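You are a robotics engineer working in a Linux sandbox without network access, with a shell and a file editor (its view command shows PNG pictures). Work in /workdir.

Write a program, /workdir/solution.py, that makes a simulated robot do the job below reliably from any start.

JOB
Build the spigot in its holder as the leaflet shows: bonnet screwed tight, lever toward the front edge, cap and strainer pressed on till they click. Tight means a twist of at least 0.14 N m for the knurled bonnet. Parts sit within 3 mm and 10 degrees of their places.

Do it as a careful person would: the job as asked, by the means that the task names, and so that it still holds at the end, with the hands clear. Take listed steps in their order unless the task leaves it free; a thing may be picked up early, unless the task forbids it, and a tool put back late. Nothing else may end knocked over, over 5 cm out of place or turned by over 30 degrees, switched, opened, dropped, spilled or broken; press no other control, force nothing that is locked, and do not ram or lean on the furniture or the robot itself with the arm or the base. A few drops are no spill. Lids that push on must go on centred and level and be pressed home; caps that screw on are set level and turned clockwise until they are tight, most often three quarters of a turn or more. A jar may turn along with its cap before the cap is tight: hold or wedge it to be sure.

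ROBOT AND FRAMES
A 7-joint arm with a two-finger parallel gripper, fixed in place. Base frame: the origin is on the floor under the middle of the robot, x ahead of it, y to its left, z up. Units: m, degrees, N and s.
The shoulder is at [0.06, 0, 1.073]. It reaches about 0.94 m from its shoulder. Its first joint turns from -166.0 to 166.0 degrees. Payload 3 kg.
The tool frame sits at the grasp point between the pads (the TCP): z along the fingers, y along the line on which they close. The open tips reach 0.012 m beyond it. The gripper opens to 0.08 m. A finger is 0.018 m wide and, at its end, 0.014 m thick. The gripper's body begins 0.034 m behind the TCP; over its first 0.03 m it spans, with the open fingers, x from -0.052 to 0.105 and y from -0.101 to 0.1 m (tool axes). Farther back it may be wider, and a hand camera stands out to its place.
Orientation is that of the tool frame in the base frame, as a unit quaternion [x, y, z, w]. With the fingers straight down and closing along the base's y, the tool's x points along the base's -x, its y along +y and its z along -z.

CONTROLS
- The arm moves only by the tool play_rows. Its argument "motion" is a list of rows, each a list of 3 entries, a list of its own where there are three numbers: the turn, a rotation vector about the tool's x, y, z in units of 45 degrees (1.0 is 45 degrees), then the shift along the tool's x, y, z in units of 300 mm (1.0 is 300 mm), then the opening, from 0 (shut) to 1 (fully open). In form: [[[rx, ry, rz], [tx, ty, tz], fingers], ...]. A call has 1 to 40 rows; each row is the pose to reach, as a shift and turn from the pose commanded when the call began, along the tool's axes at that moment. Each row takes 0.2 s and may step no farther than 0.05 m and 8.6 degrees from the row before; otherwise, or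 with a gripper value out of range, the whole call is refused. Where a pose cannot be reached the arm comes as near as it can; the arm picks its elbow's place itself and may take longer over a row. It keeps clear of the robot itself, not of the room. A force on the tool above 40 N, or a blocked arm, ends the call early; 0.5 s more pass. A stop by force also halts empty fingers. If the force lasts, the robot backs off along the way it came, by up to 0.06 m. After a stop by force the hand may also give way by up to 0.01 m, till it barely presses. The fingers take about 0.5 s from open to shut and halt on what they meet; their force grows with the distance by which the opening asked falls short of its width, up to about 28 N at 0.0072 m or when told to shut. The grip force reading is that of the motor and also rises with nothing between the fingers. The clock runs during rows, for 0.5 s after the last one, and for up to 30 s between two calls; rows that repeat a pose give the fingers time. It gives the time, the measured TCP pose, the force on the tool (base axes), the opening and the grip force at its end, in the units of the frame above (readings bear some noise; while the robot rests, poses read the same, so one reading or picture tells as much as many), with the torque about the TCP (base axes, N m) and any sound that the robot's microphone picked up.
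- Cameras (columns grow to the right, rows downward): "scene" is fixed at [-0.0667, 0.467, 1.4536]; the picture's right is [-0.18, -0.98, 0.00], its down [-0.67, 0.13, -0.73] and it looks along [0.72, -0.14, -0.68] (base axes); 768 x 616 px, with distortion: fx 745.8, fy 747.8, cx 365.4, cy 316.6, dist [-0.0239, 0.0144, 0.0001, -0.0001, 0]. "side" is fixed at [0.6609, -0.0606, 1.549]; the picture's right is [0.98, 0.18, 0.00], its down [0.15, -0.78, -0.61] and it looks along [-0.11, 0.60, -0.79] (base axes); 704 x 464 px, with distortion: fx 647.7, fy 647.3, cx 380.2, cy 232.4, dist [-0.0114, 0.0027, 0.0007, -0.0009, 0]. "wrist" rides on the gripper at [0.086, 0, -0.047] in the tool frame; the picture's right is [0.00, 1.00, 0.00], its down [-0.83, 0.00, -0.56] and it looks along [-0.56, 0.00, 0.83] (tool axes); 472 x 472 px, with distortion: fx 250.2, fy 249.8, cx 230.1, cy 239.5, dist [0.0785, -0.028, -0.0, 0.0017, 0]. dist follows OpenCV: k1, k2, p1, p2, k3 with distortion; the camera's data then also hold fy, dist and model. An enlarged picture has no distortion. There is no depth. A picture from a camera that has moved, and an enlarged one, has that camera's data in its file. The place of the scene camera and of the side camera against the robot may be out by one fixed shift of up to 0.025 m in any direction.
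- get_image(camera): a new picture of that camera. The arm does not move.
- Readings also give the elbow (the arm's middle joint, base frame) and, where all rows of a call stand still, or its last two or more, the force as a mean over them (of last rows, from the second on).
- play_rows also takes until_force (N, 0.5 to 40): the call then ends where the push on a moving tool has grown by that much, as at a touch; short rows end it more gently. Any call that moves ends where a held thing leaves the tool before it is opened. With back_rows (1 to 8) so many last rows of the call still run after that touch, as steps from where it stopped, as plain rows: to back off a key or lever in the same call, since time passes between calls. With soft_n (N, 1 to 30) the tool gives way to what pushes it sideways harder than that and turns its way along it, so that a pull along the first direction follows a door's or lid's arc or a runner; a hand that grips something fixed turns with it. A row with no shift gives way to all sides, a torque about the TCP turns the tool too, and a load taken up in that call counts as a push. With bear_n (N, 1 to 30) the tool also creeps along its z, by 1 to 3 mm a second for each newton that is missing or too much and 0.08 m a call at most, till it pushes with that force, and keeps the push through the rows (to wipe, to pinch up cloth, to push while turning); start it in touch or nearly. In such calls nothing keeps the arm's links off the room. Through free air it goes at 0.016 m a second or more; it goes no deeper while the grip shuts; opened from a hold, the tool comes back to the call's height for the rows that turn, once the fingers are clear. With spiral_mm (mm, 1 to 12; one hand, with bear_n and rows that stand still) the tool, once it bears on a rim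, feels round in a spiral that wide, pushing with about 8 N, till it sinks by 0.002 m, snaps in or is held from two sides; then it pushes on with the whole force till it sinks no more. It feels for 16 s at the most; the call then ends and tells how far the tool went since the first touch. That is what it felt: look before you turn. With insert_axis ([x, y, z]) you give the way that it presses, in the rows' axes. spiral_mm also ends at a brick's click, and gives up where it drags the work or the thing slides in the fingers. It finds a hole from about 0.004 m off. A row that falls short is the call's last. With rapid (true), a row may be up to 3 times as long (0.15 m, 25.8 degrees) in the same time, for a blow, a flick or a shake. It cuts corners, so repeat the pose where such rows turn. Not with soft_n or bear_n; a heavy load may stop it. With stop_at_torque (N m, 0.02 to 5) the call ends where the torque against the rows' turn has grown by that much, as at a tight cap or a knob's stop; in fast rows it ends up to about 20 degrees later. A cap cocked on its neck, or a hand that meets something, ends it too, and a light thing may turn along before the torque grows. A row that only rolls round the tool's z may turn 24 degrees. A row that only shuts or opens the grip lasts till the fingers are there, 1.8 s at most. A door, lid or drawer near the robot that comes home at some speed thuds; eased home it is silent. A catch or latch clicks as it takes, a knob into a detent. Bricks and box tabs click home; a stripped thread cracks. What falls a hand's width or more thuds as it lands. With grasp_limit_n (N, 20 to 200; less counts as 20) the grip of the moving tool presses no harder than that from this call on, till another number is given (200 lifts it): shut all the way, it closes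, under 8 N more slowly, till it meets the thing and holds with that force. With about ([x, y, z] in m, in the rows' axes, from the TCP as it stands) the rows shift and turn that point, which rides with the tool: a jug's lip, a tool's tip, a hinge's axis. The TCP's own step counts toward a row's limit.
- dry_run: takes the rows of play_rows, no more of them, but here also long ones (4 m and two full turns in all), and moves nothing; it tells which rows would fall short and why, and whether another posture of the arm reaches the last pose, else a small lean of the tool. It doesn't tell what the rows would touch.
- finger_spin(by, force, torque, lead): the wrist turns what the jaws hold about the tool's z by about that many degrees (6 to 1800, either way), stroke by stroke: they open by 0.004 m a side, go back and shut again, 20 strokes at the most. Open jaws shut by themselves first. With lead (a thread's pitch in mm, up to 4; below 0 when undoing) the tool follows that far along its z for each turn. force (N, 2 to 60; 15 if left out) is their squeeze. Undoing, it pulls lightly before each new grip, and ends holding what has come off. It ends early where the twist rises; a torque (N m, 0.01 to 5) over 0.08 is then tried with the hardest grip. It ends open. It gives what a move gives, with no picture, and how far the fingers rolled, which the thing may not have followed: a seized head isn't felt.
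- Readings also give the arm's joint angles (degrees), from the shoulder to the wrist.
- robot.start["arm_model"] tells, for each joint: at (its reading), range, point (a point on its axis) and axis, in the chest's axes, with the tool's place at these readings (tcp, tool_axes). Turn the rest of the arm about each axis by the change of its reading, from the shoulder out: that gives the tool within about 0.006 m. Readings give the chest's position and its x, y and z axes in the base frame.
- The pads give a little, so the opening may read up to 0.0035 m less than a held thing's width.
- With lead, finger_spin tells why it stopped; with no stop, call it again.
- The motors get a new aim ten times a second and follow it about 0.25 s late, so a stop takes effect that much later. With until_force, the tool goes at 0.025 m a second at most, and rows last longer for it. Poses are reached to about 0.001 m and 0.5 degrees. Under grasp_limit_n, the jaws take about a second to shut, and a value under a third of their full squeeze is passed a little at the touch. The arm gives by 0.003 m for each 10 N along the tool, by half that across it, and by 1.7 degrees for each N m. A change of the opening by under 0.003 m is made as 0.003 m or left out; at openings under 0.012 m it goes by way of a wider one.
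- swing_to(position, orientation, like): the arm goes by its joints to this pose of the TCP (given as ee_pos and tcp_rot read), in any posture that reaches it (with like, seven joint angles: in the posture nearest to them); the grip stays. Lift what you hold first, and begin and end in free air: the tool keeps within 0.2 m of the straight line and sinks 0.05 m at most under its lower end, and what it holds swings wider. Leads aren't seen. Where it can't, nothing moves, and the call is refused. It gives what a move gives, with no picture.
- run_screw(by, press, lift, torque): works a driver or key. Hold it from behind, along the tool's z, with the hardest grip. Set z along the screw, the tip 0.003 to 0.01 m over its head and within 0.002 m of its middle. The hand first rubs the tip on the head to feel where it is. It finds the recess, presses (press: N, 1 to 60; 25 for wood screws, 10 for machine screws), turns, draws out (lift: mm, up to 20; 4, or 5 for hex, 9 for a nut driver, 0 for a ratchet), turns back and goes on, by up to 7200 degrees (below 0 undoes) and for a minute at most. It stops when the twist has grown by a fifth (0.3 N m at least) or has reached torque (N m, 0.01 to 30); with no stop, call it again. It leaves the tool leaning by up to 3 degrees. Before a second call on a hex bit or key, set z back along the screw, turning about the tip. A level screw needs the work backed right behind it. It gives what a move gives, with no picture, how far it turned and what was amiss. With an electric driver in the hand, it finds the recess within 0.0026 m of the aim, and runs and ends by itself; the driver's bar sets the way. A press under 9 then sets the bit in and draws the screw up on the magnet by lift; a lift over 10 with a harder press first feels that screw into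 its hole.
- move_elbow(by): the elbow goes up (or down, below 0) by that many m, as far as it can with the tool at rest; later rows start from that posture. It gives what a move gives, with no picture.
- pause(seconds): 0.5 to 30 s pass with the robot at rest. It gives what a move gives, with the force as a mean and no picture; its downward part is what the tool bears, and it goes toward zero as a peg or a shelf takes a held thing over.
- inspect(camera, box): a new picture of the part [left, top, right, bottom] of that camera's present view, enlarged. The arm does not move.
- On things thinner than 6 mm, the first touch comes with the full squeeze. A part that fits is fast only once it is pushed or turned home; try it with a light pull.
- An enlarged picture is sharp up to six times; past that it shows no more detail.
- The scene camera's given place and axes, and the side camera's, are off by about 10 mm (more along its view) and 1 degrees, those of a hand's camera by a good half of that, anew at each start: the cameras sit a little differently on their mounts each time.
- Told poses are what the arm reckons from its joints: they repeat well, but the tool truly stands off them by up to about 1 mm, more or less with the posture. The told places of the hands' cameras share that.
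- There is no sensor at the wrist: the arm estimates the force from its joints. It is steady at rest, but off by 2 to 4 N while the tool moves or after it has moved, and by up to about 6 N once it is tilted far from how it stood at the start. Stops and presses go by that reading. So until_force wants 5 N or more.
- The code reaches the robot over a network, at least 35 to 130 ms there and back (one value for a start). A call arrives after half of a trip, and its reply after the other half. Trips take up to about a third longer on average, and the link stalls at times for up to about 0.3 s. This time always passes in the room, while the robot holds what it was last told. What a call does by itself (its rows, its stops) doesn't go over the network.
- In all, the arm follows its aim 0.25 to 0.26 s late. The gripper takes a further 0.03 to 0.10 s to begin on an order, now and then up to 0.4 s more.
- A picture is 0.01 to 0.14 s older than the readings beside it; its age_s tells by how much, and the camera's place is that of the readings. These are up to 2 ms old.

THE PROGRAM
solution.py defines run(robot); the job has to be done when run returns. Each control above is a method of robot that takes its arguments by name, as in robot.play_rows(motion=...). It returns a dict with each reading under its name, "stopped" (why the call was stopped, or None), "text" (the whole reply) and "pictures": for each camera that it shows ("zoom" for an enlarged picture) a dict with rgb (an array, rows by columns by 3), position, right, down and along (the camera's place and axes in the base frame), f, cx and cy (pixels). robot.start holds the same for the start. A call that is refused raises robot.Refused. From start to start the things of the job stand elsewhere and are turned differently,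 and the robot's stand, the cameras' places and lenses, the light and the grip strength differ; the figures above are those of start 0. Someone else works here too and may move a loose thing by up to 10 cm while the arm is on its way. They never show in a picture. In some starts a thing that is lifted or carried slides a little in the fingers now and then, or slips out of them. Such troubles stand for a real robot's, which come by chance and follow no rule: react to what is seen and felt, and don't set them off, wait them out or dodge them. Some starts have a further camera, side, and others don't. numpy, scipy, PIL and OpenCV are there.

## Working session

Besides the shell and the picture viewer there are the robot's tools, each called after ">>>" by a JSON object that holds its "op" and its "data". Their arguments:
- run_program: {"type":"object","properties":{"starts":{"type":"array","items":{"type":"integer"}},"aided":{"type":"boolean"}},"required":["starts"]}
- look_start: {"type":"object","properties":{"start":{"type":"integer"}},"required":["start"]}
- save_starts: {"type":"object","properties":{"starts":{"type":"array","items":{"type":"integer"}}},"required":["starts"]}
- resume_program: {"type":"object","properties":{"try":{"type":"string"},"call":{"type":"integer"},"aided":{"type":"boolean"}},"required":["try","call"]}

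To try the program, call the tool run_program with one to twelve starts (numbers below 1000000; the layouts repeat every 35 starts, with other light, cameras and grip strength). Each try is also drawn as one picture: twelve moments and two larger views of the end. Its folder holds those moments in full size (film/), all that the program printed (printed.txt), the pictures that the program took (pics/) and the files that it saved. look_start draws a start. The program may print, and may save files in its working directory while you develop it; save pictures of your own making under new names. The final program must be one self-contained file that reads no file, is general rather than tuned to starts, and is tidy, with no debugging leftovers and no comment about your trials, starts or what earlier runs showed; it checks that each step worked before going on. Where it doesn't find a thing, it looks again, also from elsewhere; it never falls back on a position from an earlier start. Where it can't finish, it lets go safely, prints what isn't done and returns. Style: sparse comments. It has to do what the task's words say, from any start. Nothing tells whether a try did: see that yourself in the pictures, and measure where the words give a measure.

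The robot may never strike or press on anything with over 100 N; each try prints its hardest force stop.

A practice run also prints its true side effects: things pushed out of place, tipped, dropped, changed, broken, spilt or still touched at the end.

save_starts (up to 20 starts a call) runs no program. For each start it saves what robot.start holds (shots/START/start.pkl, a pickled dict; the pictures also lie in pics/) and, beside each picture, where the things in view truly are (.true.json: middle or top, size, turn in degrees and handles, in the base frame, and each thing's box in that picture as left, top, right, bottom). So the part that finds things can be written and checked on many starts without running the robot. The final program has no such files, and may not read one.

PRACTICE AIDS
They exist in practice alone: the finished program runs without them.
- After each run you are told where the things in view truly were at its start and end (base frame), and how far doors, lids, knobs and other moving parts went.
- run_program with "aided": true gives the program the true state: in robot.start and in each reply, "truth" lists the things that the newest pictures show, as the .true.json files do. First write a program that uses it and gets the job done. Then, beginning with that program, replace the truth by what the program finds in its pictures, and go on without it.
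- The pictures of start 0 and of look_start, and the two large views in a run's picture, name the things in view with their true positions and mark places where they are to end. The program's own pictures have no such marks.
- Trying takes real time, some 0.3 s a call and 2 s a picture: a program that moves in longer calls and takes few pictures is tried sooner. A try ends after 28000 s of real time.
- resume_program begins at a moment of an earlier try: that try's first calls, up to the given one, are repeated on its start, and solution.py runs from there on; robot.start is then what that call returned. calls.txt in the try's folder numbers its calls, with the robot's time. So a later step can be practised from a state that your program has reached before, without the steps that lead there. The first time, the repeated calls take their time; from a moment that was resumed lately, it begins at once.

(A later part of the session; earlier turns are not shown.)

>>> {"op": "run_program", "data": {"starts": [14], "aided": true}}

```text
start 14: the program ran to its end; ended at 10 s after 14 calls; force stops 0; side effects: none; picture: runs/050_start14/film.png
truly, at the start (base frame, m): spigot body middle [0.048, 0.653, 0.758], turned 12.0 degrees; valve liner middle [0.16, 0.639, 0.755], turned -30.0 degrees; valve core middle [0.067, 0.561, 0.773], turned -139.0 degrees; stem seal middle [0.359, 0.805, 0.755], turned 11.0 degrees; spigot lever middle [0.287, 0.555, 0.746], turned 88.0 degrees; shank gasket middle [0.37, 0.751, 0.762], turned -79.0 degrees; knurled bonnet middle [0.097, 0.728, 0.75], turned -42.0 degrees; stem cap middle [0.404, 0.585, 0.748], turned -18.0 degrees; mesh strainer middle [0.385, 0.696, 0.757], turned 178.0 degrees; gift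 bottle middle [-0.077, 0.615, 0.812], turned -25.0 degrees; carrying handle middle [-0.245, 0.576, 0.761], turned 90.0 degrees; handle rest middle [-0.245, 0.575, 0.749], turned 0.0 degrees
truly, at the end (base frame, m): spigot body middle [0.048, 0.653, 0.758], turned 12.0 degrees; valve liner middle [0.16, 0.639, 0.755], turned -30.0 degrees; valve core middle [0.067, 0.561, 0.773], turned -139.0 degrees; stem seal middle [0.359, 0.805, 0.755], turned 11.0 degrees; spigot lever middle [0.287, 0.555, 0.746], turned 88.0 degrees; shank gasket middle [0.37, 0.751, 0.762], turned -79.0 degrees; knurled bonnet middle [0.097, 0.728, 0.75], turned -42.0 degrees; stem cap middle [0.404, 0.585, 0.748], turned -18.0 degrees; mesh strainer middle [0.385, 0.696, 0.757], turned 178.0 degrees; gift bottle middle [-0.077, 0.615, 0.812], turned -25.0 degrees; carrying handle middle [-0.245, 0.576, 0.761], turned 90.0 degrees; handle rest middle [-0.245, 0.575, 0.749], turned 0.0 degrees
[[ 2.8000e-01  8.4000e-01  4.6000e-01  1.2078e+02]
 [ 4.5000e-01 -5.4000e-01  7.2000e-01  5.6471e+02]
 [ 8.5000e-01  0.0000e+00 -5.3000e-01  1.0484e+03]
 [ 0.0000e+00  0.0000e+00  0.0000e+00  1.0000e+00]]
dry overlook would fall short: row 21, 22, 23, 24, 25, 26, 27, 28, 29, 30, 31, 32, 33, 34, 35, 36, 37 (row 21: the arm would meet the robot's body; short by 0.005 m and 3.0 degrees; another posture of the arm reaches the last pose)
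dry b-30 would fall short: row 8, 9, 10, 11, 12, 13, 14, 15, 16, 17 (row 8: the arm would meet the robot's body; short by 0.013 m and 7.0 degrees; another posture of the arm reaches the last pose)
dry b-30 roll-180 would fall short: row 14, 17, 20, 21, 22, 23, 24, 25, 26, 27, 28, 29, 30, 31, 32, 33, 34, 35 (row 14: the arm would meet the robot's body; short by 0.003 m and 3.0 degrees; another posture of the arm reaches the last pose)
dry b roll-180 would fall short: row 23, 24, 25, 26, 27, 28, 29, 30, 31, 32, 33, 34, 35, 36, 37, 38 (row 23: joint 2, 7 at its end (1 is at the shoulder); short by 0.002 m and 123.0 degrees; another posture of the arm reaches the last pose)
b-60 refused [29.0, -70.0, 58.0, 138.0, 53.0, 94.0, 49.0] [-0.2201, -0.0728, 1.2239] canon [109.0, -29.0, 0.0, 143.0, 0.0, 65.0, 95.0]
elbow 0.02 [29.0, -70.0, 58.0, 138.0, 53.0, 94.0, 50.0] [-0.2201, -0.0739, 1.223] canon [109.0, -29.0, 0.0, 144.0, 0.0, 65.0, 95.0]
elbow 0.02 [29.0, -70.0, 58.0, 138.0, 53.0, 94.0, 50.0] [-0.2201, -0.0739, 1.223] canon [109.0, -29.0, 0.0, 144.0, 0.0, 65.0, 95.0]
refused it found no way there; nothing moved
b True [45.0, -58.0, 60.0, 135.0, 48.0, 86.0, -9.0] [-0.165, -0.1231, 1.276] canon [122.0, -23.0, 0.0, 139.0, 0.0, 64.0, 30.0]
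elbow 0.02 [47.0, -56.0, 59.0, 136.0, 46.0, 84.0, -8.0] [-0.1539, -0.1241, 1.2868] canon [122.0, -23.0, 0.0, 139.0, 0.0, 64.0, 30.0]
elbow 0.02 [51.0, -50.0, 58.0, 136.0, 42.0, 80.0, -4.0] [-0.1298, -0.123, 1.3089] canon [122.0, -23.0, 0.0, 139.0, 0.0, 64.0, 30.0]
dry overlook would fall short: row 15, 16, 17, 18, 19, 20, 21, 22, 23, 24, 25, 26 (row 15: the arm would meet the robot's body; short by 0.007 m and 3.0 degrees; another posture of the arm reaches the last pose)
refused it found no way there; nothing moved
```

```bash
cd /workdir; head -8 runs/050_start14/printed.txt | cut -c1-600
```

```text
[[ 2.8000e-01  8.4000e-01  4.6000e-01  1.2078e+02]
 [ 4.5000e-01 -5.4000e-01  7.2000e-01  5.6471e+02]
 [ 8.5000e-01  0.0000e+00 -5.3000e-01  1.0484e+03]
 [ 0.0000e+00  0.0000e+00  0.0000e+00  1.0000e+00]]
dry overlook would fall short: row 21, 22, 23, 24, 25, 26, 27, 28, 29, 30, 31, 32, 33, 34, 35, 36, 37 (row 21: the arm would meet the robot's body; short by 0.005 m and 3.0 degrees; another posture of the arm reaches the last pose)
dry b-30 would fall short: row 8, 9, 10, 11, 12, 13, 14, 15, 16, 17 (row 8: the arm would meet the robot's body; short by 0.013 m and 7.0 degrees; another posture of the arm reaches the last pose)
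dry b-30 roll-180 would fall short: row 14, 17, 20, 21, 22, 23, 24, 25, 26, 27, 28, 29, 30, 31, 32, 33, 34, 35 (row 14: the arm would meet the robot's body; short by 0.003 m and 3.0 degrees; another posture of the arm reaches the last pose)
dry b roll-180 would fall short: row 23, 24, 25, 26, 27, 28, 29, 30, 31, 32, 33, 34, 35, 36, 37, 38 (row 23: joint 2, 7 at its end (1 is at the shoulder); short by 0.002 m and 123.0 degrees; another posture of the arm reaches the last pose)
```

```bash
cd /workdir; wc -l src/*.py; cat dev/build.sh; cat dev/run_dev.py; cat dev/hook.py
```

```text
    73 src/a_geom.py
   122 src/b_shape.py
   208 src/c_parts.py
   199 src/d_vision.py
   198 src/e_arm.py
   129 src/f_find.py
    66 src/g_room.py
   322 src/h_plan.py
   292 src/i_bench.py
   430 src/j_job.py
  2039 total
#!/bin/sh
cd /workdir
cat src/*.py dev/hook.py "$@" > solution.py && python3 -c "import ast;ast.parse(open('solution.py').read())" && wc -l solution.py


def run(robot):
    job = Job(robot)
    try:
        job.prepare()
        job.build()
        print('OK', job.doubts)
    except Exception as e:
        note('FAILED', _tb.format_exc()); print('FAILED', repr(e))
    try:
        job.withdraw()
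    finally:
        note('END', 'cpu %.0f real %.0f' % (_time.process_time(), _time.time() - _T0))
        _save(he=job.arm.eye_error, poses=job.poses, start=robot.start)


# ---- development hooks
import pickle as _pk, time as _time, os as _os, traceback as _tb
_LOG, _OV, _CALLS, _JOB = [], [], [0], []
_T0 = _time.time()
_NOTES = open('notes.txt', 'w')
def _fmt(a):
    if isinstance(a, np.ndarray) and a.shape == (4, 4):
        r = rotvec(a)
        if np.linalg.norm(r) < 12: return "[%.2f %.2f %.2f | %.1f %.1f %.1f]" % (*a[:3, 3], *r)
        return "[%.1f %.1f %.1f | z %.3f %.3f %.3f yaw %.1f]" % (*a[:3, 3], *a[:3, 2], heading(a[:3, 0]))
    if isinstance(a, np.ndarray): return str(a.round(1).tolist())
    if isinstance(a, float): return "%.2f" % a
    return str(a)
def note(*a):
    a = list(a)
    if len(a) > 1 and isinstance(a[-2], View):
        items, view = a.pop(), a.pop(); pts = []
        if a[0].strip() == 'sight': return
        for shape, T in items:
            p, t = visible(shape, T, view)
            if len(p): pts.append((view.project(apply(T, p)), np.isfinite(gaps(view, T, p, t, max(0.2 * view.scale(apply(T, shape.middle)), 1.2))[1])))
        _LOG[view.index]['marks'] = pts; a.append('#%d' % view.index)
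    print("c%d" % _CALLS[0], *[_fmt(x) for x in a], file=_NOTES, flush=True)
    if str(a[0]) == 'DONE' and _JOB: _state(_JOB[0], a[1])
def truths(arm, *names):
    return [(t['name'].split()[1], t['centre'], t['yaw'], t['tilt']) for t in arm.reply.get('truth') or [] if t['name'].split()[1] in names]
def _state(job, tag):
    _pk.dump(dict(call=_CALLS[0], poses=job.poses, built=job.built, fallen=job.fallen, he=job.arm.eye_error, level=job.room.level, asked=job.arm.asked, bias=job.arm.bias, bench=job.bench, start=job.arm.robot.start), open(f'state_{tag}.pkl', 'wb'))
_picture = Arm.picture
def _logged(self, camera, box):
    v = _picture(self, camera, box); v.index = len(_LOG)
    _LOG.append(dict(png=cv2.imencode('.png', v.rgb)[1], f=v.f, centre=v.centre, pose=v.pose, tool=getattr(v, 'tool', None), opening=self.opening,
                     truth=self.reply.get('truth'), joints=self.reply['joint angles'], t=self.reply['time_s'], call=_CALLS[0],
                     poses=dict(_JOB[0].poses) if _JOB else None, held=(_JOB[0].holding, _JOB[0].held) if _JOB else None))
    return v
Arm.picture = _logged
_init = Bench.__init__
def _remember(self, robot):
    _JOB.append(self); _init(self, Counted(robot))
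Bench.__init__ = _remember
def _save(**more):
    _pk.dump(dict(views=_LOG, **more), open('log.pkl', 'wb'))
class Counted:
    def __init__(self, robot): self._robot, self.start, self.Refused = robot, robot.start, robot.Refused
    def __getattr__(self, name):
        f = getattr(self._robot, name)
        def call(**kw):
            r = f(**kw); _CALLS[0] += 1
            if r.get('heard'): note('   heard', r['heard'], 'in', name)
            return r
        return call
class Resumed:
    def __init__(self, robot, old):
        self._robot = robot
        self.start = {**old, **robot.start, 'pictures': old['pictures'], 'arm_model': old['arm_model']}
    def __getattr__(self, name): return getattr(self._robot, name)
def restored(robot, path):
    d = _pk.load(open(path, 'rb')); job = Job(Resumed(robot, d['start'])); _CALLS[0] = d['call']
    job.poses.update(d['poses']); job.built, job.fallen, job.arm.eye_error, job.room.level, job.arm.asked = d['built'], d['fallen'], d['he'], d['level'], d['asked']
    job.leaflet_score, job.bench = 0.9, d.get('bench', np.array([-0.2, -0.1, 5]))
    job.arm.bias = d['bias']; job.arm.read(robot.start); job.arm.aim = job.arm.tool
    return job
```

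```bash
cd /workdir; cat src/a_geom.py src/e_arm.py
```

```text
"""Builds the crock spigot in its holder. Lengths are in mm and angles in degrees; poses are 4x4 matrices."""
from contextlib import suppress
from functools import cache
from itertools import chain, pairwise
from typing import NamedTuple

import cv2
import numpy as np
from numpy.linalg import inv, norm
from scipy.optimize import least_squares
from scipy.spatial import cKDTree
from scipy.spatial.transform import Rotation

TABLE = 740.0
X, Y, Z = np.eye(3)


# ---------------------------------------------------------------- poses

def shift(x=0.0, y=0.0, z=0.0):
    T = np.eye(4)
    T[:3, 3] = x, y, z
    return T


def turn(axis, angle=1.0):
    T = np.eye(4)
    T[:3, :3] = cv2.Rodrigues(np.radians(np.asarray(axis, float) * angle))[0]
    return T


def frame(axes, origin):
    T = shift(*origin)
    T[:3, :3] = axes
    return T


def apply(T, points):
    return np.asarray(points, float) @ T[:3, :3].T + T[:3, 3]


def unit(v):
    return v / np.maximum(norm(v, axis=-1, keepdims=True), 1e-9)


def rotvec(T):
    return Rotation.from_matrix(T[:3, :3]).as_rotvec(degrees=True)


def heading(v):
    return np.degrees(np.arctan2(v[1], v[0]))


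def wrap(angle, period=360.0):
    return (angle + period / 2) % period - period / 2


def between(a, b):
    return np.degrees(np.arccos(np.clip(unit(a) @ unit(b), -1, 1)))


def near(A, B, distance, angle):
    return norm((A - B)[:3, 3]) < distance and norm(rotvec(A @ inv(B))) < angle


def nudge(T, step, about):
    """T shifted by step[:3] and turned by step[3:] about a point, in the outer frame."""
    return shift(*(about + step[:3])) @ turn(step[3:]) @ shift(*-about) @ T


def grid(extent, step):
    axes = [np.arange(-int(e / step), int(e / step) + 1) * step for e in extent]
    return np.stack(np.meshgrid(*axes), -1).reshape(-1, 3).astype(float)


# ---------------------------------------------------------------- the arm

DOWN = turn(Y, 180)
MOUNT = frame(np.transpose([Y, (-0.8267, 0, -0.5627), (-0.5627, 0, 0.8267)]), (85.7, 0, -46.6))


def lean_of(T):
    """The turn about a level axis that takes a tool from upright to T."""
    return unit(np.cross(-Z, T[:3, 2])) * between(-Z, T[:3, 2])


class Joints:
    """The arm's geometry: which posture reaches a pose, and where its links are then."""

    def __init__(self, start):
        model = start["arm_model"]
        chest = frame(np.transpose(start["chest axes"]), 1000 * np.array(start["chest position"]))
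        self.zero, self.range = np.array(model["at"]), np.array(model["range"])
        self.points = apply(chest, 1000 * np.array(model["point"]))
        self.axes = unit(np.array(model["axis"]) @ chest[:3, :3].T)
        self.tool = chest @ frame(np.transpose(model["tool_axes"]), 1000 * np.array(model["tcp"]))
        self.shoulder = self.points[0]

    def bearing(self, T):
        return heading(T[:3, 3] - 200 * T[:3, 2] - self.shoulder)

    def roll(self, T):
        """About what the last joint reads at a pose."""
        yaw = heading(-(turn(-lean_of(T)) @ T)[:3, 0])
        middle = self.range[6].mean()
        return wrap(self.bearing(T) - yaw - middle) + middle

    def forward(self, angles):
        R, t = np.tile(np.eye(3), (len(angles), 1, 1)), np.zeros((len(angles), 3))
        points, axes = [], []
        for k in range(7):
            points.append(R @ self.points[k] + t)
            axes.append(R @ self.axes[k])
            step = Rotation.from_rotvec(axes[k] * (angles[:, [k]] - self.zero[k]), degrees=True).as_matrix()
            R, t = step @ R, np.einsum("nij,nj->ni", step, t - points[k]) + points[k]
        return R @ self.tool[:3, :3], R @ self.tool[:3, 3] + t, np.stack(points, 1), np.stack(axes, 1)

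    def solve(self, poses):
        """For each pose: the room (degrees) left to the joints' limits, below 0 if out of reach, their places and their angles."""
        poses = np.array(poses)
        angles = np.array([(self.bearing(T), 45, 0, 85, 0, 55, self.roll(T)) for T in poses])
        limits = self.range.copy()
        limits[3, 0] = 32  # the elbow is straight here
        mobility = np.array([1, 1, 0.15, 1, 0.6, 1, 1])
        for k in range(24):
            R, p, points, axes = self.forward(angles)
            twist = Rotation.from_matrix(poses[:, :3, :3] @ R.transpose(0, 2, 1)).as_rotvec()
            error = np.c_[(poses[:, :3, 3] - p) / 300, twist]
            J = np.concatenate([np.cross(axes, p[:, None] - points) / 300, axes], 2) * mobility[:, None]
            damped = J.transpose(0, 2, 1) @ J + (0.02 if k < 6 else 0.001) * np.eye(6)
            step = np.degrees(J @ np.linalg.solve(damped, error[..., None]))[..., 0] * mobility
            step /= np.maximum(1, abs(step).max(1, keepdims=True) / 20)
            angles = np.clip(angles + step, *limits.T)
        room = np.minimum(angles - limits[:, 0], limits[:, 1] - angles).min(1)
        return np.where(abs(error).max(1) < 0.002, room, -1), points, angles

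    def path(self, A, B, step=20.0):
        """Poses from A to B: straight, and rolling the way that the last joint can go."""
        yaw = wrap(self.bearing(B) - self.bearing(A)) - self.roll(B) + self.roll(A)
        first, last = lean_of(A), lean_of(B)
        way = B[:3, 3] - A[:3, 3]
        n = int(max(norm(way) / step, (abs(yaw) + norm(last - first)) / 8)) + 1
        upright = turn(-first) @ A
        return [frame((turn(first + k * (last - first)) @ turn(Z, k * yaw) @ upright)[:3, :3], A[:3, 3] + k * way)
                for k in np.arange(1, n + 1) / n]


class Arm:
    """Moves the tool and takes pictures. Poses are in the frame that the wrist camera's told place gives."""

    def __init__(self, robot):
        self.robot, self.joints = robot, Joints(robot.start)
        self.bias, self.eye_error, self.clicked = np.zeros(3), np.eye(4), False
        self.read(robot.start)
        self.aim, self.asked = self.tool, 80.0

    def read(self, reply):
        self.reply = reply
        self.tool = frame(Rotation.from_quat(reply["tcp_rot"]).as_matrix(), 1000 * np.array(reply["ee_pos"]) + self.bias)
        self.force, self.opening = np.array(reply["wrist_force"]), 1000 * reply["opening"]
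        self.clicked |= any(word in str(reply.get("heard")) for word in ("snap", "click"))
        return reply

    def rows(self, poses):
        steps = [inv(self.aim) @ T for T in poses]
        return [[(rotvec(D) / 45).tolist(), (D[:3, 3] / 300).tolist(), float(self.asked / 80)] for D in steps]

    def play(self, poses, loaded=False, **options):
        """One call. Returns why it stopped, or None. loaded: something may keep the tool from its aim."""
        reply = self.read(self.robot.play_rows(motion=self.rows(poses), **options))
        off = np.r_[poses[-1][:3, 3] - self.tool[:3, 3], rotvec(poses[-1] @ inv(self.tool))]
        slack = np.repeat([40, 10] if loaded else [0.6, 0.3], 3) * (not reply["stopped"])
        self.aim = nudge(self.tool, np.clip(off, -slack, slack), self.tool[:3, 3])
        if reply["stopped"]: note("   stopped:", reply["stopped"], self.force)
        return reply["stopped"]

    def follow(self, poses, **options):
        for k in range(0, len(poses), 20):
            stopped = self.play(poses[k:k + 20] + poses[-1:] * (k + 20 >= len(poses)), **options)
            if stopped:
                return stopped

    def move(self, goal, step=20.0, **options):
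        return self.follow(self.joints.path(self.aim, goal, step), **options)

    def travel(self, poses):
        """Follows a long way in stages. The arm picks its own posture, which lets the elbow sink unless it is raised again."""
        for k in range(0, len(poses), 10):
            sag = self.joints.solve([self.tool])[1][0, 3, 2] - 1000 * self.reply["elbow"][2]
            if sag > 50:
                self.read(self.robot.move_elbow(by=sag / 1000))
                note("   elbow raised", sag, self.reply["joint angles"])
            if stopped := self.follow(poses[k:k + 10]):
                return stopped

    def swing(self, goal):
        """Goes to a pose high up, by the joints if it can, which puts the elbow on top."""
        with suppress(self.robot.Refused):
            self.read(self.robot.swing_to(position=((goal[:3, 3] - self.bias) / 1000).tolist(),
                                          orientation=Rotation.from_matrix(goal[:3, :3]).as_quat().tolist(),
                                          like=self.joints.solve([goal])[2][0].tolist()))
            self.aim = self.tool
        self.travel(self.joints.path(self.aim, goal, 40))

    def settle(self, goal):
        """Goes to a pose close by as exactly as the arm can."""
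        for _ in range(3):
            stopped = self.move(goal, 8)
            if stopped or abs(self.aim - goal)[:3, 3].max() < 0.1 and abs(rotvec(goal @ inv(self.aim))).max() < 0.1:
                return stopped

    def ease(self):
        """Takes back the push that the tool exerts."""
        if norm(self.aim[:3, 3] - self.tool[:3, 3]) > 0.8:
            self.move(self.tool)

    def push(self, end, way, force, beyond, until_click, off):
        """Pushes along way in small steps, till the force is reached or the tool is so far beyond the pose end.

        It begins off its line by the vector off, and takes what it bears on back to that line."""
        # The arm yields less along the line from its shoulder, so a straight push is aimed a little aside.
        line = unit(self.tool[:3, 3] - self.joints.shoulder)
        give = way - 0.7 * line * (line @ way)
        aside, idle, lag = give / (give @ way) - way, self.force, 0.0
        for _ in range(40):
            gone = (self.tool - end)[:3, 3] @ way
            if gone > beyond or lag > 30 or (idle - self.force) @ way > force or until_click and self.clicked:
                break
            if self.play([shift(*(gone + lag + 2.5) * way + lag * aside + np.clip(1.5 - lag / 3, -0.3, 1) * off) @ end] * 2, loaded=True):
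                break
            lag = (self.aim - self.tool)[:3, 3] @ way
            note("   push %.1f lag %.1f" % (gone, lag), self.force - idle, (self.tool - end)[:3, 3], self.clicked)

    def grip(self, opening):
        self.asked = np.clip(opening, 0, 80)
        for _ in range(3):
            if not self.play([self.aim] * 2):
                break

    def spin(self, angle, torque, pitch):
        """Turns what stands between the fingers. True if the torque was reached."""
        reply = self.read(self.robot.finger_spin(by=angle, force=20, torque=torque, lead=pitch))
        self.aim, self.asked = self.tool, min(self.opening, 80)
        note("   spin", reply["stopped"], reply.get("fingers rolled"), reply.get("strokes"), self.tool, reply["text"][-160:].replace("\n", "; "))
        return "torque" in reply["text"]

    def camera(self, tool):
        return tool @ MOUNT @ self.eye_error

    def picture(self, camera, box):
        picture = self.robot.inspect(camera=camera, box=[int(round(v)) for v in box])["pictures"]["zoom"]
        if camera != "wrist":
            return View(picture, told_pose(picture))
        tool = told_pose(picture) @ inv(MOUNT)
        change = tool[:3, 3] - self.tool[:3, 3]
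        self.bias, self.tool, self.aim = self.bias + change, tool, shift(*change) @ self.aim
        view = View(picture, self.camera(tool))
        view.tool = tool
        return view

    def look(self, point, size, camera="wrist"):
        """An enlarged picture of about size mm round a point."""
        lens = self.robot.start["pictures"][camera]
        p = apply(inv(self.camera(self.tool) if camera == "wrist" else told_pose(lens)), point)
        ray, depth = p[:2] / max(p[2], 1), max(p[2], 1)
        square = min(ray @ ray, 1.5)
        at = (lens["cx"], lens["cy"]) + lens["f"] * ray * (1 + lens["dist"][0] * square + lens["dist"][1] * square ** 2)
        limit = np.array(lens["rgb"].shape[1::-1]) - 1
        half = limit / 2 * np.clip(lens["f"] * size / depth / limit.min(), 0.17, 1)
        at = np.clip(at, half, limit - half)
        return self.picture(camera, np.r_[at - half, at + half])
```

```bash
cd /workdir; cat src/g_room.py src/h_plan.py
```

```text
# ---------------------------------------------------------------- keeping clear

HAND = hand_shape().skin(10)
FINGERS = finger_shape(20).skin(3.5)


def fingers(opening):
    return FINGERS + np.sign(FINGERS) * Y * (opening - 20) / 2


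def shape_of(name):
    return SHAPES[name.split()[0]]


@cache
def skin_of(name):
    return SHAPES[name].skin(4)


class Room:
    """What stands where, and how near the robot comes to it."""

    def __init__(self, joints):
        self.joints, self.level, self.poses = joints, TABLE, {}

    def clearance(self, points, radius=0.0, ignore=()):
        """The least gap between balls round points and the room, up to 30 mm."""
        least = 30 if "bench" in ignore else min(30, points[:, 2].min() - radius - self.level + 0.5)
        for name, T in self.poses.items():
            shape = shape_of(name)
            near = norm(points - apply(T, shape.middle), axis=1) < shape.radius + radius + max(least, 0)
            if name not in ignore and near.any():
                least = min(least, shape.distance(apply(inv(T), points[near])).min() - radius)
        return least

    def gap(self, poses, opening, load=None, ignore=(), enough=0.5, spare=3):
        """The least gap between the room and the robot with its load, which is points in the tool's frame.

        With an opening of None the fingers don't count. Once the gap is below enough, it isn't worked out further.
        There is no gap unless the joints keep spare degrees from their limits."""
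        poses, least = np.array(poses), 30
        for points, radius in (HAND, 3), (None if opening is None else fingers(opening), 0), (load, 0):
            if points is not None:
                placed = points @ poses[:, :3, :3].transpose(0, 2, 1) + poses[:, None, :3, 3]
                least = min(least, self.clearance(placed.reshape(-1, 3), radius, ignore))
            if least < enough:
                return least
        slack, joints, _ = self.joints.solve(poses)
        elbow, wrist, flange = joints[:, 3], joints[:, 4], poses[:, :3, 3] - 207 * poses[:, :3, 2]
        links = np.vstack([wrist + k * (elbow - wrist) for k in (0, 0.15, 0.3, 0.45, 0.6)] + [(wrist + flange) / 2])
        return min(least, self.clearance(links, 68, ignore)) if slack.min() > spare else -np.inf

    def route(self, A, B, opening, load=None):
        """The lowest way from A to B that goes up, across and down with room to spare, or None."""
        need = max(min(self.gap([A, B], opening, load, enough=-3, spare=-2), 8) - 1.5, -3)
        for need, last in (need, B), (need, B @ shift(z=-40)), (min(need, 0.3), B):
            for height in min(A[2, 3], last[2, 3]) + np.array([0, 15, 30, 50, 70, 90, 120, 160, 210, 280]):
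                up, over = (shift(z=max(height - T[2, 3], 0)) @ T for T in (A, last))
                across = [up] + self.joints.path(up, over, 15)
                ends = [T for a, b in ((A, up), (over, last), (last, B)) for T in self.joints.path(a, b, 15)]
                if self.gap(across, opening, load, enough=12) > 12 and self.gap(ends, opening, load, enough=need, spare=-2) > need:
                    legs = [self.joints.path(a, b, 30) for a, b in pairwise([A, up, over, last, B]) if not np.allclose(a, b)]
                    return [T for leg in legs for T in leg + leg[-1:]][:-1] or [B]
        return None


# ---------------------------------------------------------------- grasps

class Grip(NamedTuple):
    """A place where a part can be pinched."""
    width: float
    span: tuple             # the heights over which it is so wide
    floor: float = -99.0    # the fingers keep above this height,
    pads: float = -99.0     # and their middle above this one
    turns: tuple = tuple(range(0, 360, 15))
    at: tuple = (0, 0)
    cost: float = 0.0


class Part(NamedTuple):
    """Where a part goes and how it is held. It goes in along its own -z."""
    base: str               # what it goes into or onto
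    seat: np.ndarray        # its pose in the base's frame
    period: int             # the turn about its z that leaves it alike; 0 for any
    mouth: float            # it meets the base this far from its seat,
    caught: float           # can't fall off from here on
    drop: float             # and is let go here
    grips: list
    force: float = 8.0      # the push with which it is put in


class Press(NamedTuple):
    """How the fingertips push a part home."""
    top: float              # the height on it that they bear on
    opening: float
    force: float
    aside: float = 0.0      # the tool's offset from its axis
    leaves: float = 0.0     # how far from its seat the fingers meet the base


class Hold(NamedTuple):
    lying: np.ndarray       # the part's pose, or one that looks alike
    grasp: np.ndarray       # the tool's pose in that frame
    grip: Grip
    across: bool = True     # the fingers close across the part's z, not along it

    @property
    def width(self):
        return self.grip.width

    def firm(self):
        """Whether enough of the part lies on the pads."""
        low, high = self.grip.span
        x, _, z = apply(inv(self.grasp), np.linspace((*self.grip.at, low), (*self.grip.at, high), 40)).T
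        return not self.across or np.mean((abs(x) < 8.3) & (abs(z - PAD) < 8.3)) * (high - low) > 3.6


PARTS = dict(
    body=Part("holder", shift(z=FLOOR), 360, 22, 5, 0,
              [Grip(34.1, (1, 35), 23.2, turns=(0, 15, 30, 150, 165, 180, 195, 210, 330, 345)),
               Grip(44.1, (25.6, 34), 26.3, turns=(90, 270), at=(5, 0), cost=8)]),
    liner=Part("body", shift(z=4), 90, 32, 28.8, 17.5, [Grip(26.0, (1, 29.5), 16)], force=13),
    core=Part("liner", np.eye(4), 180, 32, 14, 0, [Grip(10.0, (30, 44.3), 34.2)]),
    seal=Part("core", shift(z=32.4), 0, 36, 29, 22, [Grip(25.7, (-2.3, 2.3), -5)]),
    bonnet=Part("body", shift(z=27.5), 0, 43, 7.8, 6, [Grip(42.0, (0, 20), 7.5), Grip(42.0, (0, 20), pads=7, cost=4)]),
    lever=Part("core", shift(z=44.6), 360, 22, 7, 0,
               [Grip(width, (0, 12), 1.6, turns=(a, a + 180), at=(0, y), cost=1.5 * k)
                for k, (width, a, y) in enumerate([(19.9, 90, 0), (12, 90, -23), (61.9, 0, -21.1), (12, 90, -40)])]),
    cap=Part("core", shift(z=57.0), 0, 10, 4.5, 1.5, [Grip(17.0, (0, 12.4), 2), Grip(17.0, (0, 12.4), pads=2, cost=4)]),
    gasket=Part("body", SHANK @ shift(z=30.1), 0, 35, 29.2, 20, [Grip(31.8, (-3, 3), pads=0, cost=7), Grip(31.8, (-3, 4), -2.6, cost=12)]),
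    strainer=Part("body", SHANK @ shift(z=47), 0, 16, 7, 0, [Grip(23.0, (0, 16), pads=13)], force=13))
PRESSES = dict(
    liner=[Press(30, 13, 26, leaves=1.5), Press(30, 16, 26, aside=18)],
    seal=[Press(2.35, 13, 24)], cap=[Press(14.9, 0, 28)], gasket=[Press(3.05, 21, 10)], strainer=[Press(40, 0, 28)])
CLICKING = "cap", "strainer"
ON_SHANK = "gasket", "strainer"

SIDE, OVER = turn(Y, 90), turn(X, 180)
RESTING = {name: [shift(z=-apply(T, SHAPES[name].corners)[:, 2].min()) @ T for T in ways] for name, ways in dict(
    body=[np.eye(4), turn(X, 90), turn(X, -90), OVER], liner=[np.eye(4), SIDE], core=[np.eye(4), SIDE],
    seal=[np.eye(4)], bonnet=[np.eye(4), SIDE, OVER], lever=[np.eye(4), SIDE], cap=[np.eye(4), SIDE, OVER],
    gasket=[SIDE, np.eye(4)], strainer=[SIDE, np.eye(4), OVER]).items()}
REVERSED = dict(seal=OVER, gasket=OVER, liner=shift(z=30) @ OVER, lever=shift(z=12) @ turn(Y, 180))
ON_REST = dict(seal=[shift(0, 56, 14.85)], gasket=[shift(z=21.85) @ SIDE],
               strainer=[shift(0, -56, 18.2) @ turn(Z, a) @ shift(x=-16) @ turn(Y, 93.4) for a in (0, 180)])


def attitudes(name):
    """Turns of a part, about 15 degrees apart, that cover the ways in which it can come to lie."""
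    if name in ("body", "lever"):
        tips = [np.eye(4)] + [turn(Y if name == "body" else X, a) for a in (-14, 14)]
        return [turn(Z, a) @ tip @ frame(T[:3, :3], 0 * X) for T in RESTING[name] for tip in tips for a in range(0, 360, 12)]
    return [turn(Z, a) @ turn(Y, polar) for polar in range(0, 91 if name in REVERSED else 181, 15)
            for a in np.linspace(0, 360, 1 + int(24 * np.sin(np.radians(polar))), endpoint=False)]


TILTS = [k * a for a in (10, 20, 25, 29, 34, 40, 45, 52, 60, 70, 80, 90, 100, 110, 120, 135, 150, 165) for k in (1, -1)] + [0, 180]
OFF_CENTRE = [(0, 0), (0, -1.5), (0, -2.9), (0, -4), (0, -5), (4.5, 0), (-4.5, 0), (4.5, -2.5), (-4.5, -2.5)]
YAWS = [turn(Z, a) for a in range(0, 360, 20)]
PAD = 3.3       # the pads' middle lies this far beyond the TCP
PLAY = 8.0      # the fingers open this much wider than a part
HOVER = 5.0     # a part waits this far from the mouth of its base
BACK = shift(z=-45)


@cache
def touch(floor, azimuth, tilt, pads=-99.0):
    """The tool's pose, in a part's frame, with the pads astride its z and the fingers' lowest corner at floor."""
    reach = 8.7 * abs(np.cos(np.radians(tilt))) + 9 * abs(np.sin(np.radians(tilt)))
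    return turn(Z, azimuth) @ shift(z=max(floor + reach, pads)) @ DOWN @ turn(Y, tilt) @ shift(z=-PAD)


def poke(top, azimuth, tilt):
    """The tool's pose, in a part's frame, with the fingertips, or their leading corners, on its z at top."""
    return turn(Z, azimuth) @ shift(z=top) @ DOWN @ turn(Y, tilt) @ shift(x=9 * np.sign(tilt), z=-12)


def cheapest(costs, extra):
    """The index with the least costs[k] + extra(k), or None. extra is slow and never below 0."""
    best, least = None, np.inf
    for k in np.argsort(costs):
        if costs[k] >= least:
            break
        cost = costs[k] + extra(k)
        if cost < least:
            best, least = k, cost
    return best


def drops(part):
    """Where a part may be let go, each with a cost."""
    return [(part.drop + k * (part.caught - part.drop), 4 * k) for k in (0, 0.25, 0.5)]


def all_holds(name, lying):
    part, heights = PARTS[name], SHAPES[name].corners[:, 2]
    for T in [lying, lying @ REVERSED[name]] if name in REVERSED else [lying]:
        for grip in part.grips:
            yield from (Hold(T, shift(*grip.at) @ touch(grip.floor, a, t, grip.pads), grip) for a in grip.turns for t in TILTS)
    # Taken by its wall the gasket stays round; a hold by the ends frees what has rolled against something.
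    places = [(-19.4, 9), (19.4, 9)] if name == "gasket" else [(0, PAD)] * (name in ("liner", "core", "cap", "strainer"))
    ends, middle = Grip(np.ptp(heights), (0, 0), cost=4 * (name != "gasket")), shift(z=(heights.min() + heights.max()) / 2)
    yield from (Hold(lying, middle @ turn(Z, a) @ F @ shift(*place) @ turn(X, 90), ends, False)
                for place in places for F in (np.eye(4), OVER) for a in range(0, 360, 15))


def releases(name, grasp, width):
    """The ways to leave a held part over the origin: (cost, its pose when let go, its pose once it has settled)."""
    shape, along, closing = SHAPES[name], grasp[:3, 2], grasp[:3, 1]
    size = np.ptp(shape.corners, axis=0)
    steady = np.degrees(np.arctan2(size[:2].min(), size[2]))

    def lying(down):
        y = unit(closing - down * (closing @ down))
        T = frame([np.cross(down, y), y, -down], 0 * X)
        return shift(*-apply(T, shape.middle)[:2], -apply(T, shape.corners)[:, 2].min()) @ T

    for rank, way in enumerate(RESTING[name]):
        sideways = abs(way[2, 2]) < 0.5
        down = unit(along * (1, 1, 0)) if sideways and name not in ("body", "lever") else -way[2, :3]
        down = -down if name in REVERSED and down @ along < 0 else down
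        lean = between(down, along)
        for tip in (0, 9, 19, 30) if abs(down @ closing) < 0.5 else ():
            if tip <= min(lean, 0.78 * (90 - steady) if sideways else 0.55 * steady) and lean - tip < 66:
                T = lying(turn(unit(np.cross(down, along)), tip)[:3, :3] @ down)
                up = (T @ grasp)[2]
                height = max(0.3 - up[3] - min((HAND @ up[:3]).min() - 3, (fingers(width + PLAY) @ up[:3]).min()), 0)
                if height < 18:
                    yield 25 * rank + tip / 3 + height, shift(z=height) @ T, lying(down)


class Planner:
    """Chooses how to hold a part, so that the hand has room both where it lies and where it goes."""

    def __init__(self, room):
        self.room, self.failures, self.used = room, [], []

    def costs(self, poses):
        """How awkward each tool pose is for the arm."""
        poses, which = np.unique(np.reshape(poses, (-1, 4, 4)).round(4) + 0.0, axis=0, return_inverse=True)
        lean, cost = np.degrees(np.arccos(np.clip(-poses[:, 2, 2], -1, 1))), np.full(len(poses), np.inf)
        fair = np.flatnonzero((lean < 66) & (abs(poses[:, 2, 1]) < 0.72))
        if len(fair):
            slack = self.room.joints.solve(poses[fair])[0]
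            roll = np.array([self.room.joints.roll(T) for T in poses[fair]])
            cost[fair] = (lean[fair] / 20) ** 1.5 + ((roll + 40) / 110) ** 2 + np.maximum(25 - slack, 0) / 7
            cost[fair[slack < 5]] = np.inf
        return cost[which.ravel()]

    def pick_cost(self, name, hold):
        """The cost of taking a part from where it lies."""
        tool, opening = hold.lying @ hold.grasp, hold.width + PLAY
        way = [tool @ shift(z=-d) for d in (0, 12, 25, 45)]
        if not hold.firm() or self.room.gap(way, opening) < 0.7 or self.room.gap([tool, shift(z=20) @ tool], hold.width - 2, ignore=(name,)) < 0.7:
            return np.inf
        failed = sum(near(T, tool, 2, 12) for T in self.failures)
        return max(8 - self.room.gap(way, opening, ignore=(name, "bench", "rest")), 0) / 2 + 3 * failed

    def place_cost(self, name, tool, width, axis, need):
        """The cost of bringing a part along axis toward its seat, where the tool has that pose, and where to let go."""
        part = PARTS[name]
        for drop, cost in drops(part):
            way = [shift(*d * axis) @ tool for d in np.linspace(drop, part.mouth + HOVER, 5)]
            away = [way[0] @ shift(z=-d) for d in (0, 10, 25, 45)]
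            gap = self.room.gap(way, width, ignore=(name,), enough=need)
            if gap > need and (gap := min(gap, self.room.gap(away, width + PLAY, ignore=(name,), enough=need))) > need:
                sightline = apply(way[0], np.linspace(1, 0.6, 6)[:, None] * MOUNT[:3, 3])
                tight = max(8 - self.room.gap(way, None, ignore=(name,)), 0) + max(14 - self.room.clearance(sightline, ignore=(name,)), 0)
                return cost + tight / 3 + 2 * max(1.5 - gap, 0), drop
        return np.inf, None

    def holds(self, name, lying, tool):
        """The ways to hold a part that the arm can reach, and their costs from where the tool is."""
        holds = list(all_holds(name, lying))
        for hold, cost in zip(holds, self.costs([hold.lying @ hold.grasp for hold in holds])):
            if cost < np.inf:
                elsewhere = np.trace((hold.lying @ hold.grasp)[:3, :3].T @ tool[:3, :3]) < 2.93
                yield hold, cost + hold.grip.cost + 0.6 * elsewhere

    def choose(self, name, options, end_cost):
        """The best hold among options, each a hold, an end and a cost to which end_cost(hold, end) adds; or None."""
        picks, count = {}, len(OFF_CENTRE)

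        def moved(i):
            hold, (x, z) = options[i // count][0], OFF_CENTRE[i % count]
            return hold._replace(grasp=hold.grasp @ shift(x * hold.across, 0, z))

        def extra(i):
            hold, end, _ = options[i // count]
            key = id(hold), i % count
            if key not in picks:
                picks[key] = self.pick_cost(name, moved(i))
            return picks[key] if picks[key] == np.inf else picks[key] + end_cost(moved(i), end)

        best = cheapest(np.add.outer([cost for *_, cost in options], abs(np.array(OFF_CENTRE)).sum(1) / 3).ravel(), extra)
        return None if best is None else moved(best)

    def toward(self, name, lying, tool, ends):
        """The options for taking a part to any of the poses ends."""
        options = [(hold, T, cost) for hold, cost in self.holds(name, lying, tool) for T in ends]
        return [(hold, T, cost + more) for (hold, T, cost), more in zip(options, self.costs([T @ hold.grasp for hold, T, _ in options]))]

    def plan(self, name, lying, seat, tool):
        """The hold by which a part goes straight to its seat, or None."""
        known = {}

        def end_cost(hold, T):
            key = ((T @ hold.grasp).round(2) + 0.0).tobytes(), hold.width
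            if key not in known:
                known[key] = self.place_cost(name, T @ hold.grasp, hold.width, seat[:3, 2], 0.6)[0]
            return known[key]

        return self.choose(name, self.toward(name, lying, tool, [seat @ turn(Z, a) for a in range(0, 360, PARTS[name].period or 15)]), end_cost)

    def deliver(self, name, seat, held, width):
        """For a part that is held so: the best of the poses alike to seat and where to let go, or None."""
        seats = [seat @ turn(Z, a) for a in range(0, 360, PARTS[name].period or 5)]
        place = cache(lambda k: self.place_cost(name, seats[k] @ inv(held), width, seat[:3, 2], 0))
        best = cheapest(self.costs([T @ inv(held) for T in seats]), lambda k: place(k)[0])
        return None if best is None else (seats[best], place(best)[1])

    def free_spots(self, name):
        """Places on the bench with room all round."""
        room = self.room
        places = apply(room.poses["holder"], grid((160, 120, 0), 20) - 25 * Y)
        others = [shape_of(other).distance(apply(inv(T), places + 5 * Z)) for other, T in room.poses.items() if other != name]
        reach = norm((places - room.joints.shoulder)[:, :2], axis=1)
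        score = np.minimum(np.min(others, 0), 80) - np.maximum(abs(reach - 560) - 90, 0) / 3
        score[norm(places - room.poses["holder"][:3, 3], axis=1) < 110] -= 40
        return peaks(places, score + 100, 0, 60, 3)

    def leave(self, name, grasp, width, spots):
        """For a part that is held so, the best of its releases on one of the spots; the cost is infinite if there is none."""
        ways = [(cost + 2 * k, shift(*spot) @ R @ T, shift(*spot) @ R @ settled)
                for cost, T, settled in releases(name, grasp, width) for k, spot in enumerate(spots) for R in YAWS]
        costs = np.add([way[0] for way in ways], self.costs([T @ grasp for _, T, _ in ways]))

        @cache
        def extra(k):
            tool = ways[k][1] @ grasp
            way = [tool @ shift(z=-d) for d in (0, 12, 25, 45)] + [shift(z=25) @ tool]
            gap = self.room.gap(way, width + PLAY, ignore=(name, "bench"), enough=2)
            return np.inf if gap < 2 else max(15 - gap, 0) / 2 + 10 * sum(near(T, ways[k][2], 30, 50) for T in self.used)

        best = cheapest(costs, extra)
        return (np.inf, None, None) if best is None else (costs[best] + extra(best), *ways[best][1:])

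    def plan_aside(self, name, lying, tool):
        """The hold by which a part is moved to a free spot, the right way up if that can be, or None."""
        spots, options = self.free_spots(name), []
        for hold, cost in self.holds(name, lying, tool):
            least = min((way[0] + (between(-Z, (way[1] @ hold.grasp)[:3, 2]) / 20) ** 1.5 for way in releases(name, hold.grasp, hold.width)), default=np.inf)
            options.append((hold, least, cost + least))
        return self.choose(name, options, lambda hold, least: max(self.leave(name, hold.grasp, hold.width, spots)[0] - least - 3, 0))

    def plan_shift(self, name, lying, goal, tool):
        """The hold by which a part on the holder is eased to a pose close by, or None."""
        def end_cost(hold, T):
            end = T @ hold.grasp
            return 0 if self.room.gap([end, end @ shift(z=-20), end @ BACK], hold.width + PLAY, ignore=(name,)) > 0.7 else np.inf

        return self.choose(name, [option for option in self.toward(name, lying, tool, [goal]) if option[0].across], end_cost)

    def pressing(self, name, press, seat, short):
        """The tool's pose when it has pushed a part, now short of its seat, as far as that press goes, or None."""
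        tools = [seat @ poke(press.top + press.leaves, a, t) @ shift(y=press.aside) for a in range(0, 360, 15) for t in TILTS if abs(t) <= 90]
        ignore = (name, PARTS[name].base) if press.aside else (name,)

        def extra(k):
            way = [shift(*d * seat[:3, 2]) @ tools[k] for d in np.linspace(1.5, short + 4, 3)]
            gap = self.room.gap(way + [way[-1] @ BACK, way[-1] @ shift(z=-20)], press.opening, ignore=ignore)
            return np.inf if gap < 0.5 else max(1.5 - gap, 0) * 2 + max(10 - self.room.gap(way, None, ignore=ignore), 0) / 2

        best = cheapest(self.costs(tools), extra)
        return None if best is None else tools[best]


def hemmed_in(room, tool):
    """The parts that would be out of the hand's way to their seats by the time that their turn comes."""
    future = Room(room.joints)
    future.level, future.poses = room.level, dict(room.poses)
    for name, part in PARTS.items():
        seat = future.poses[part.base] @ part.seat
        if name in future.poses and Planner(future).plan(name, future.poses[name], seat, tool) is None:
            yield name
        future.poses[name] = seat
```

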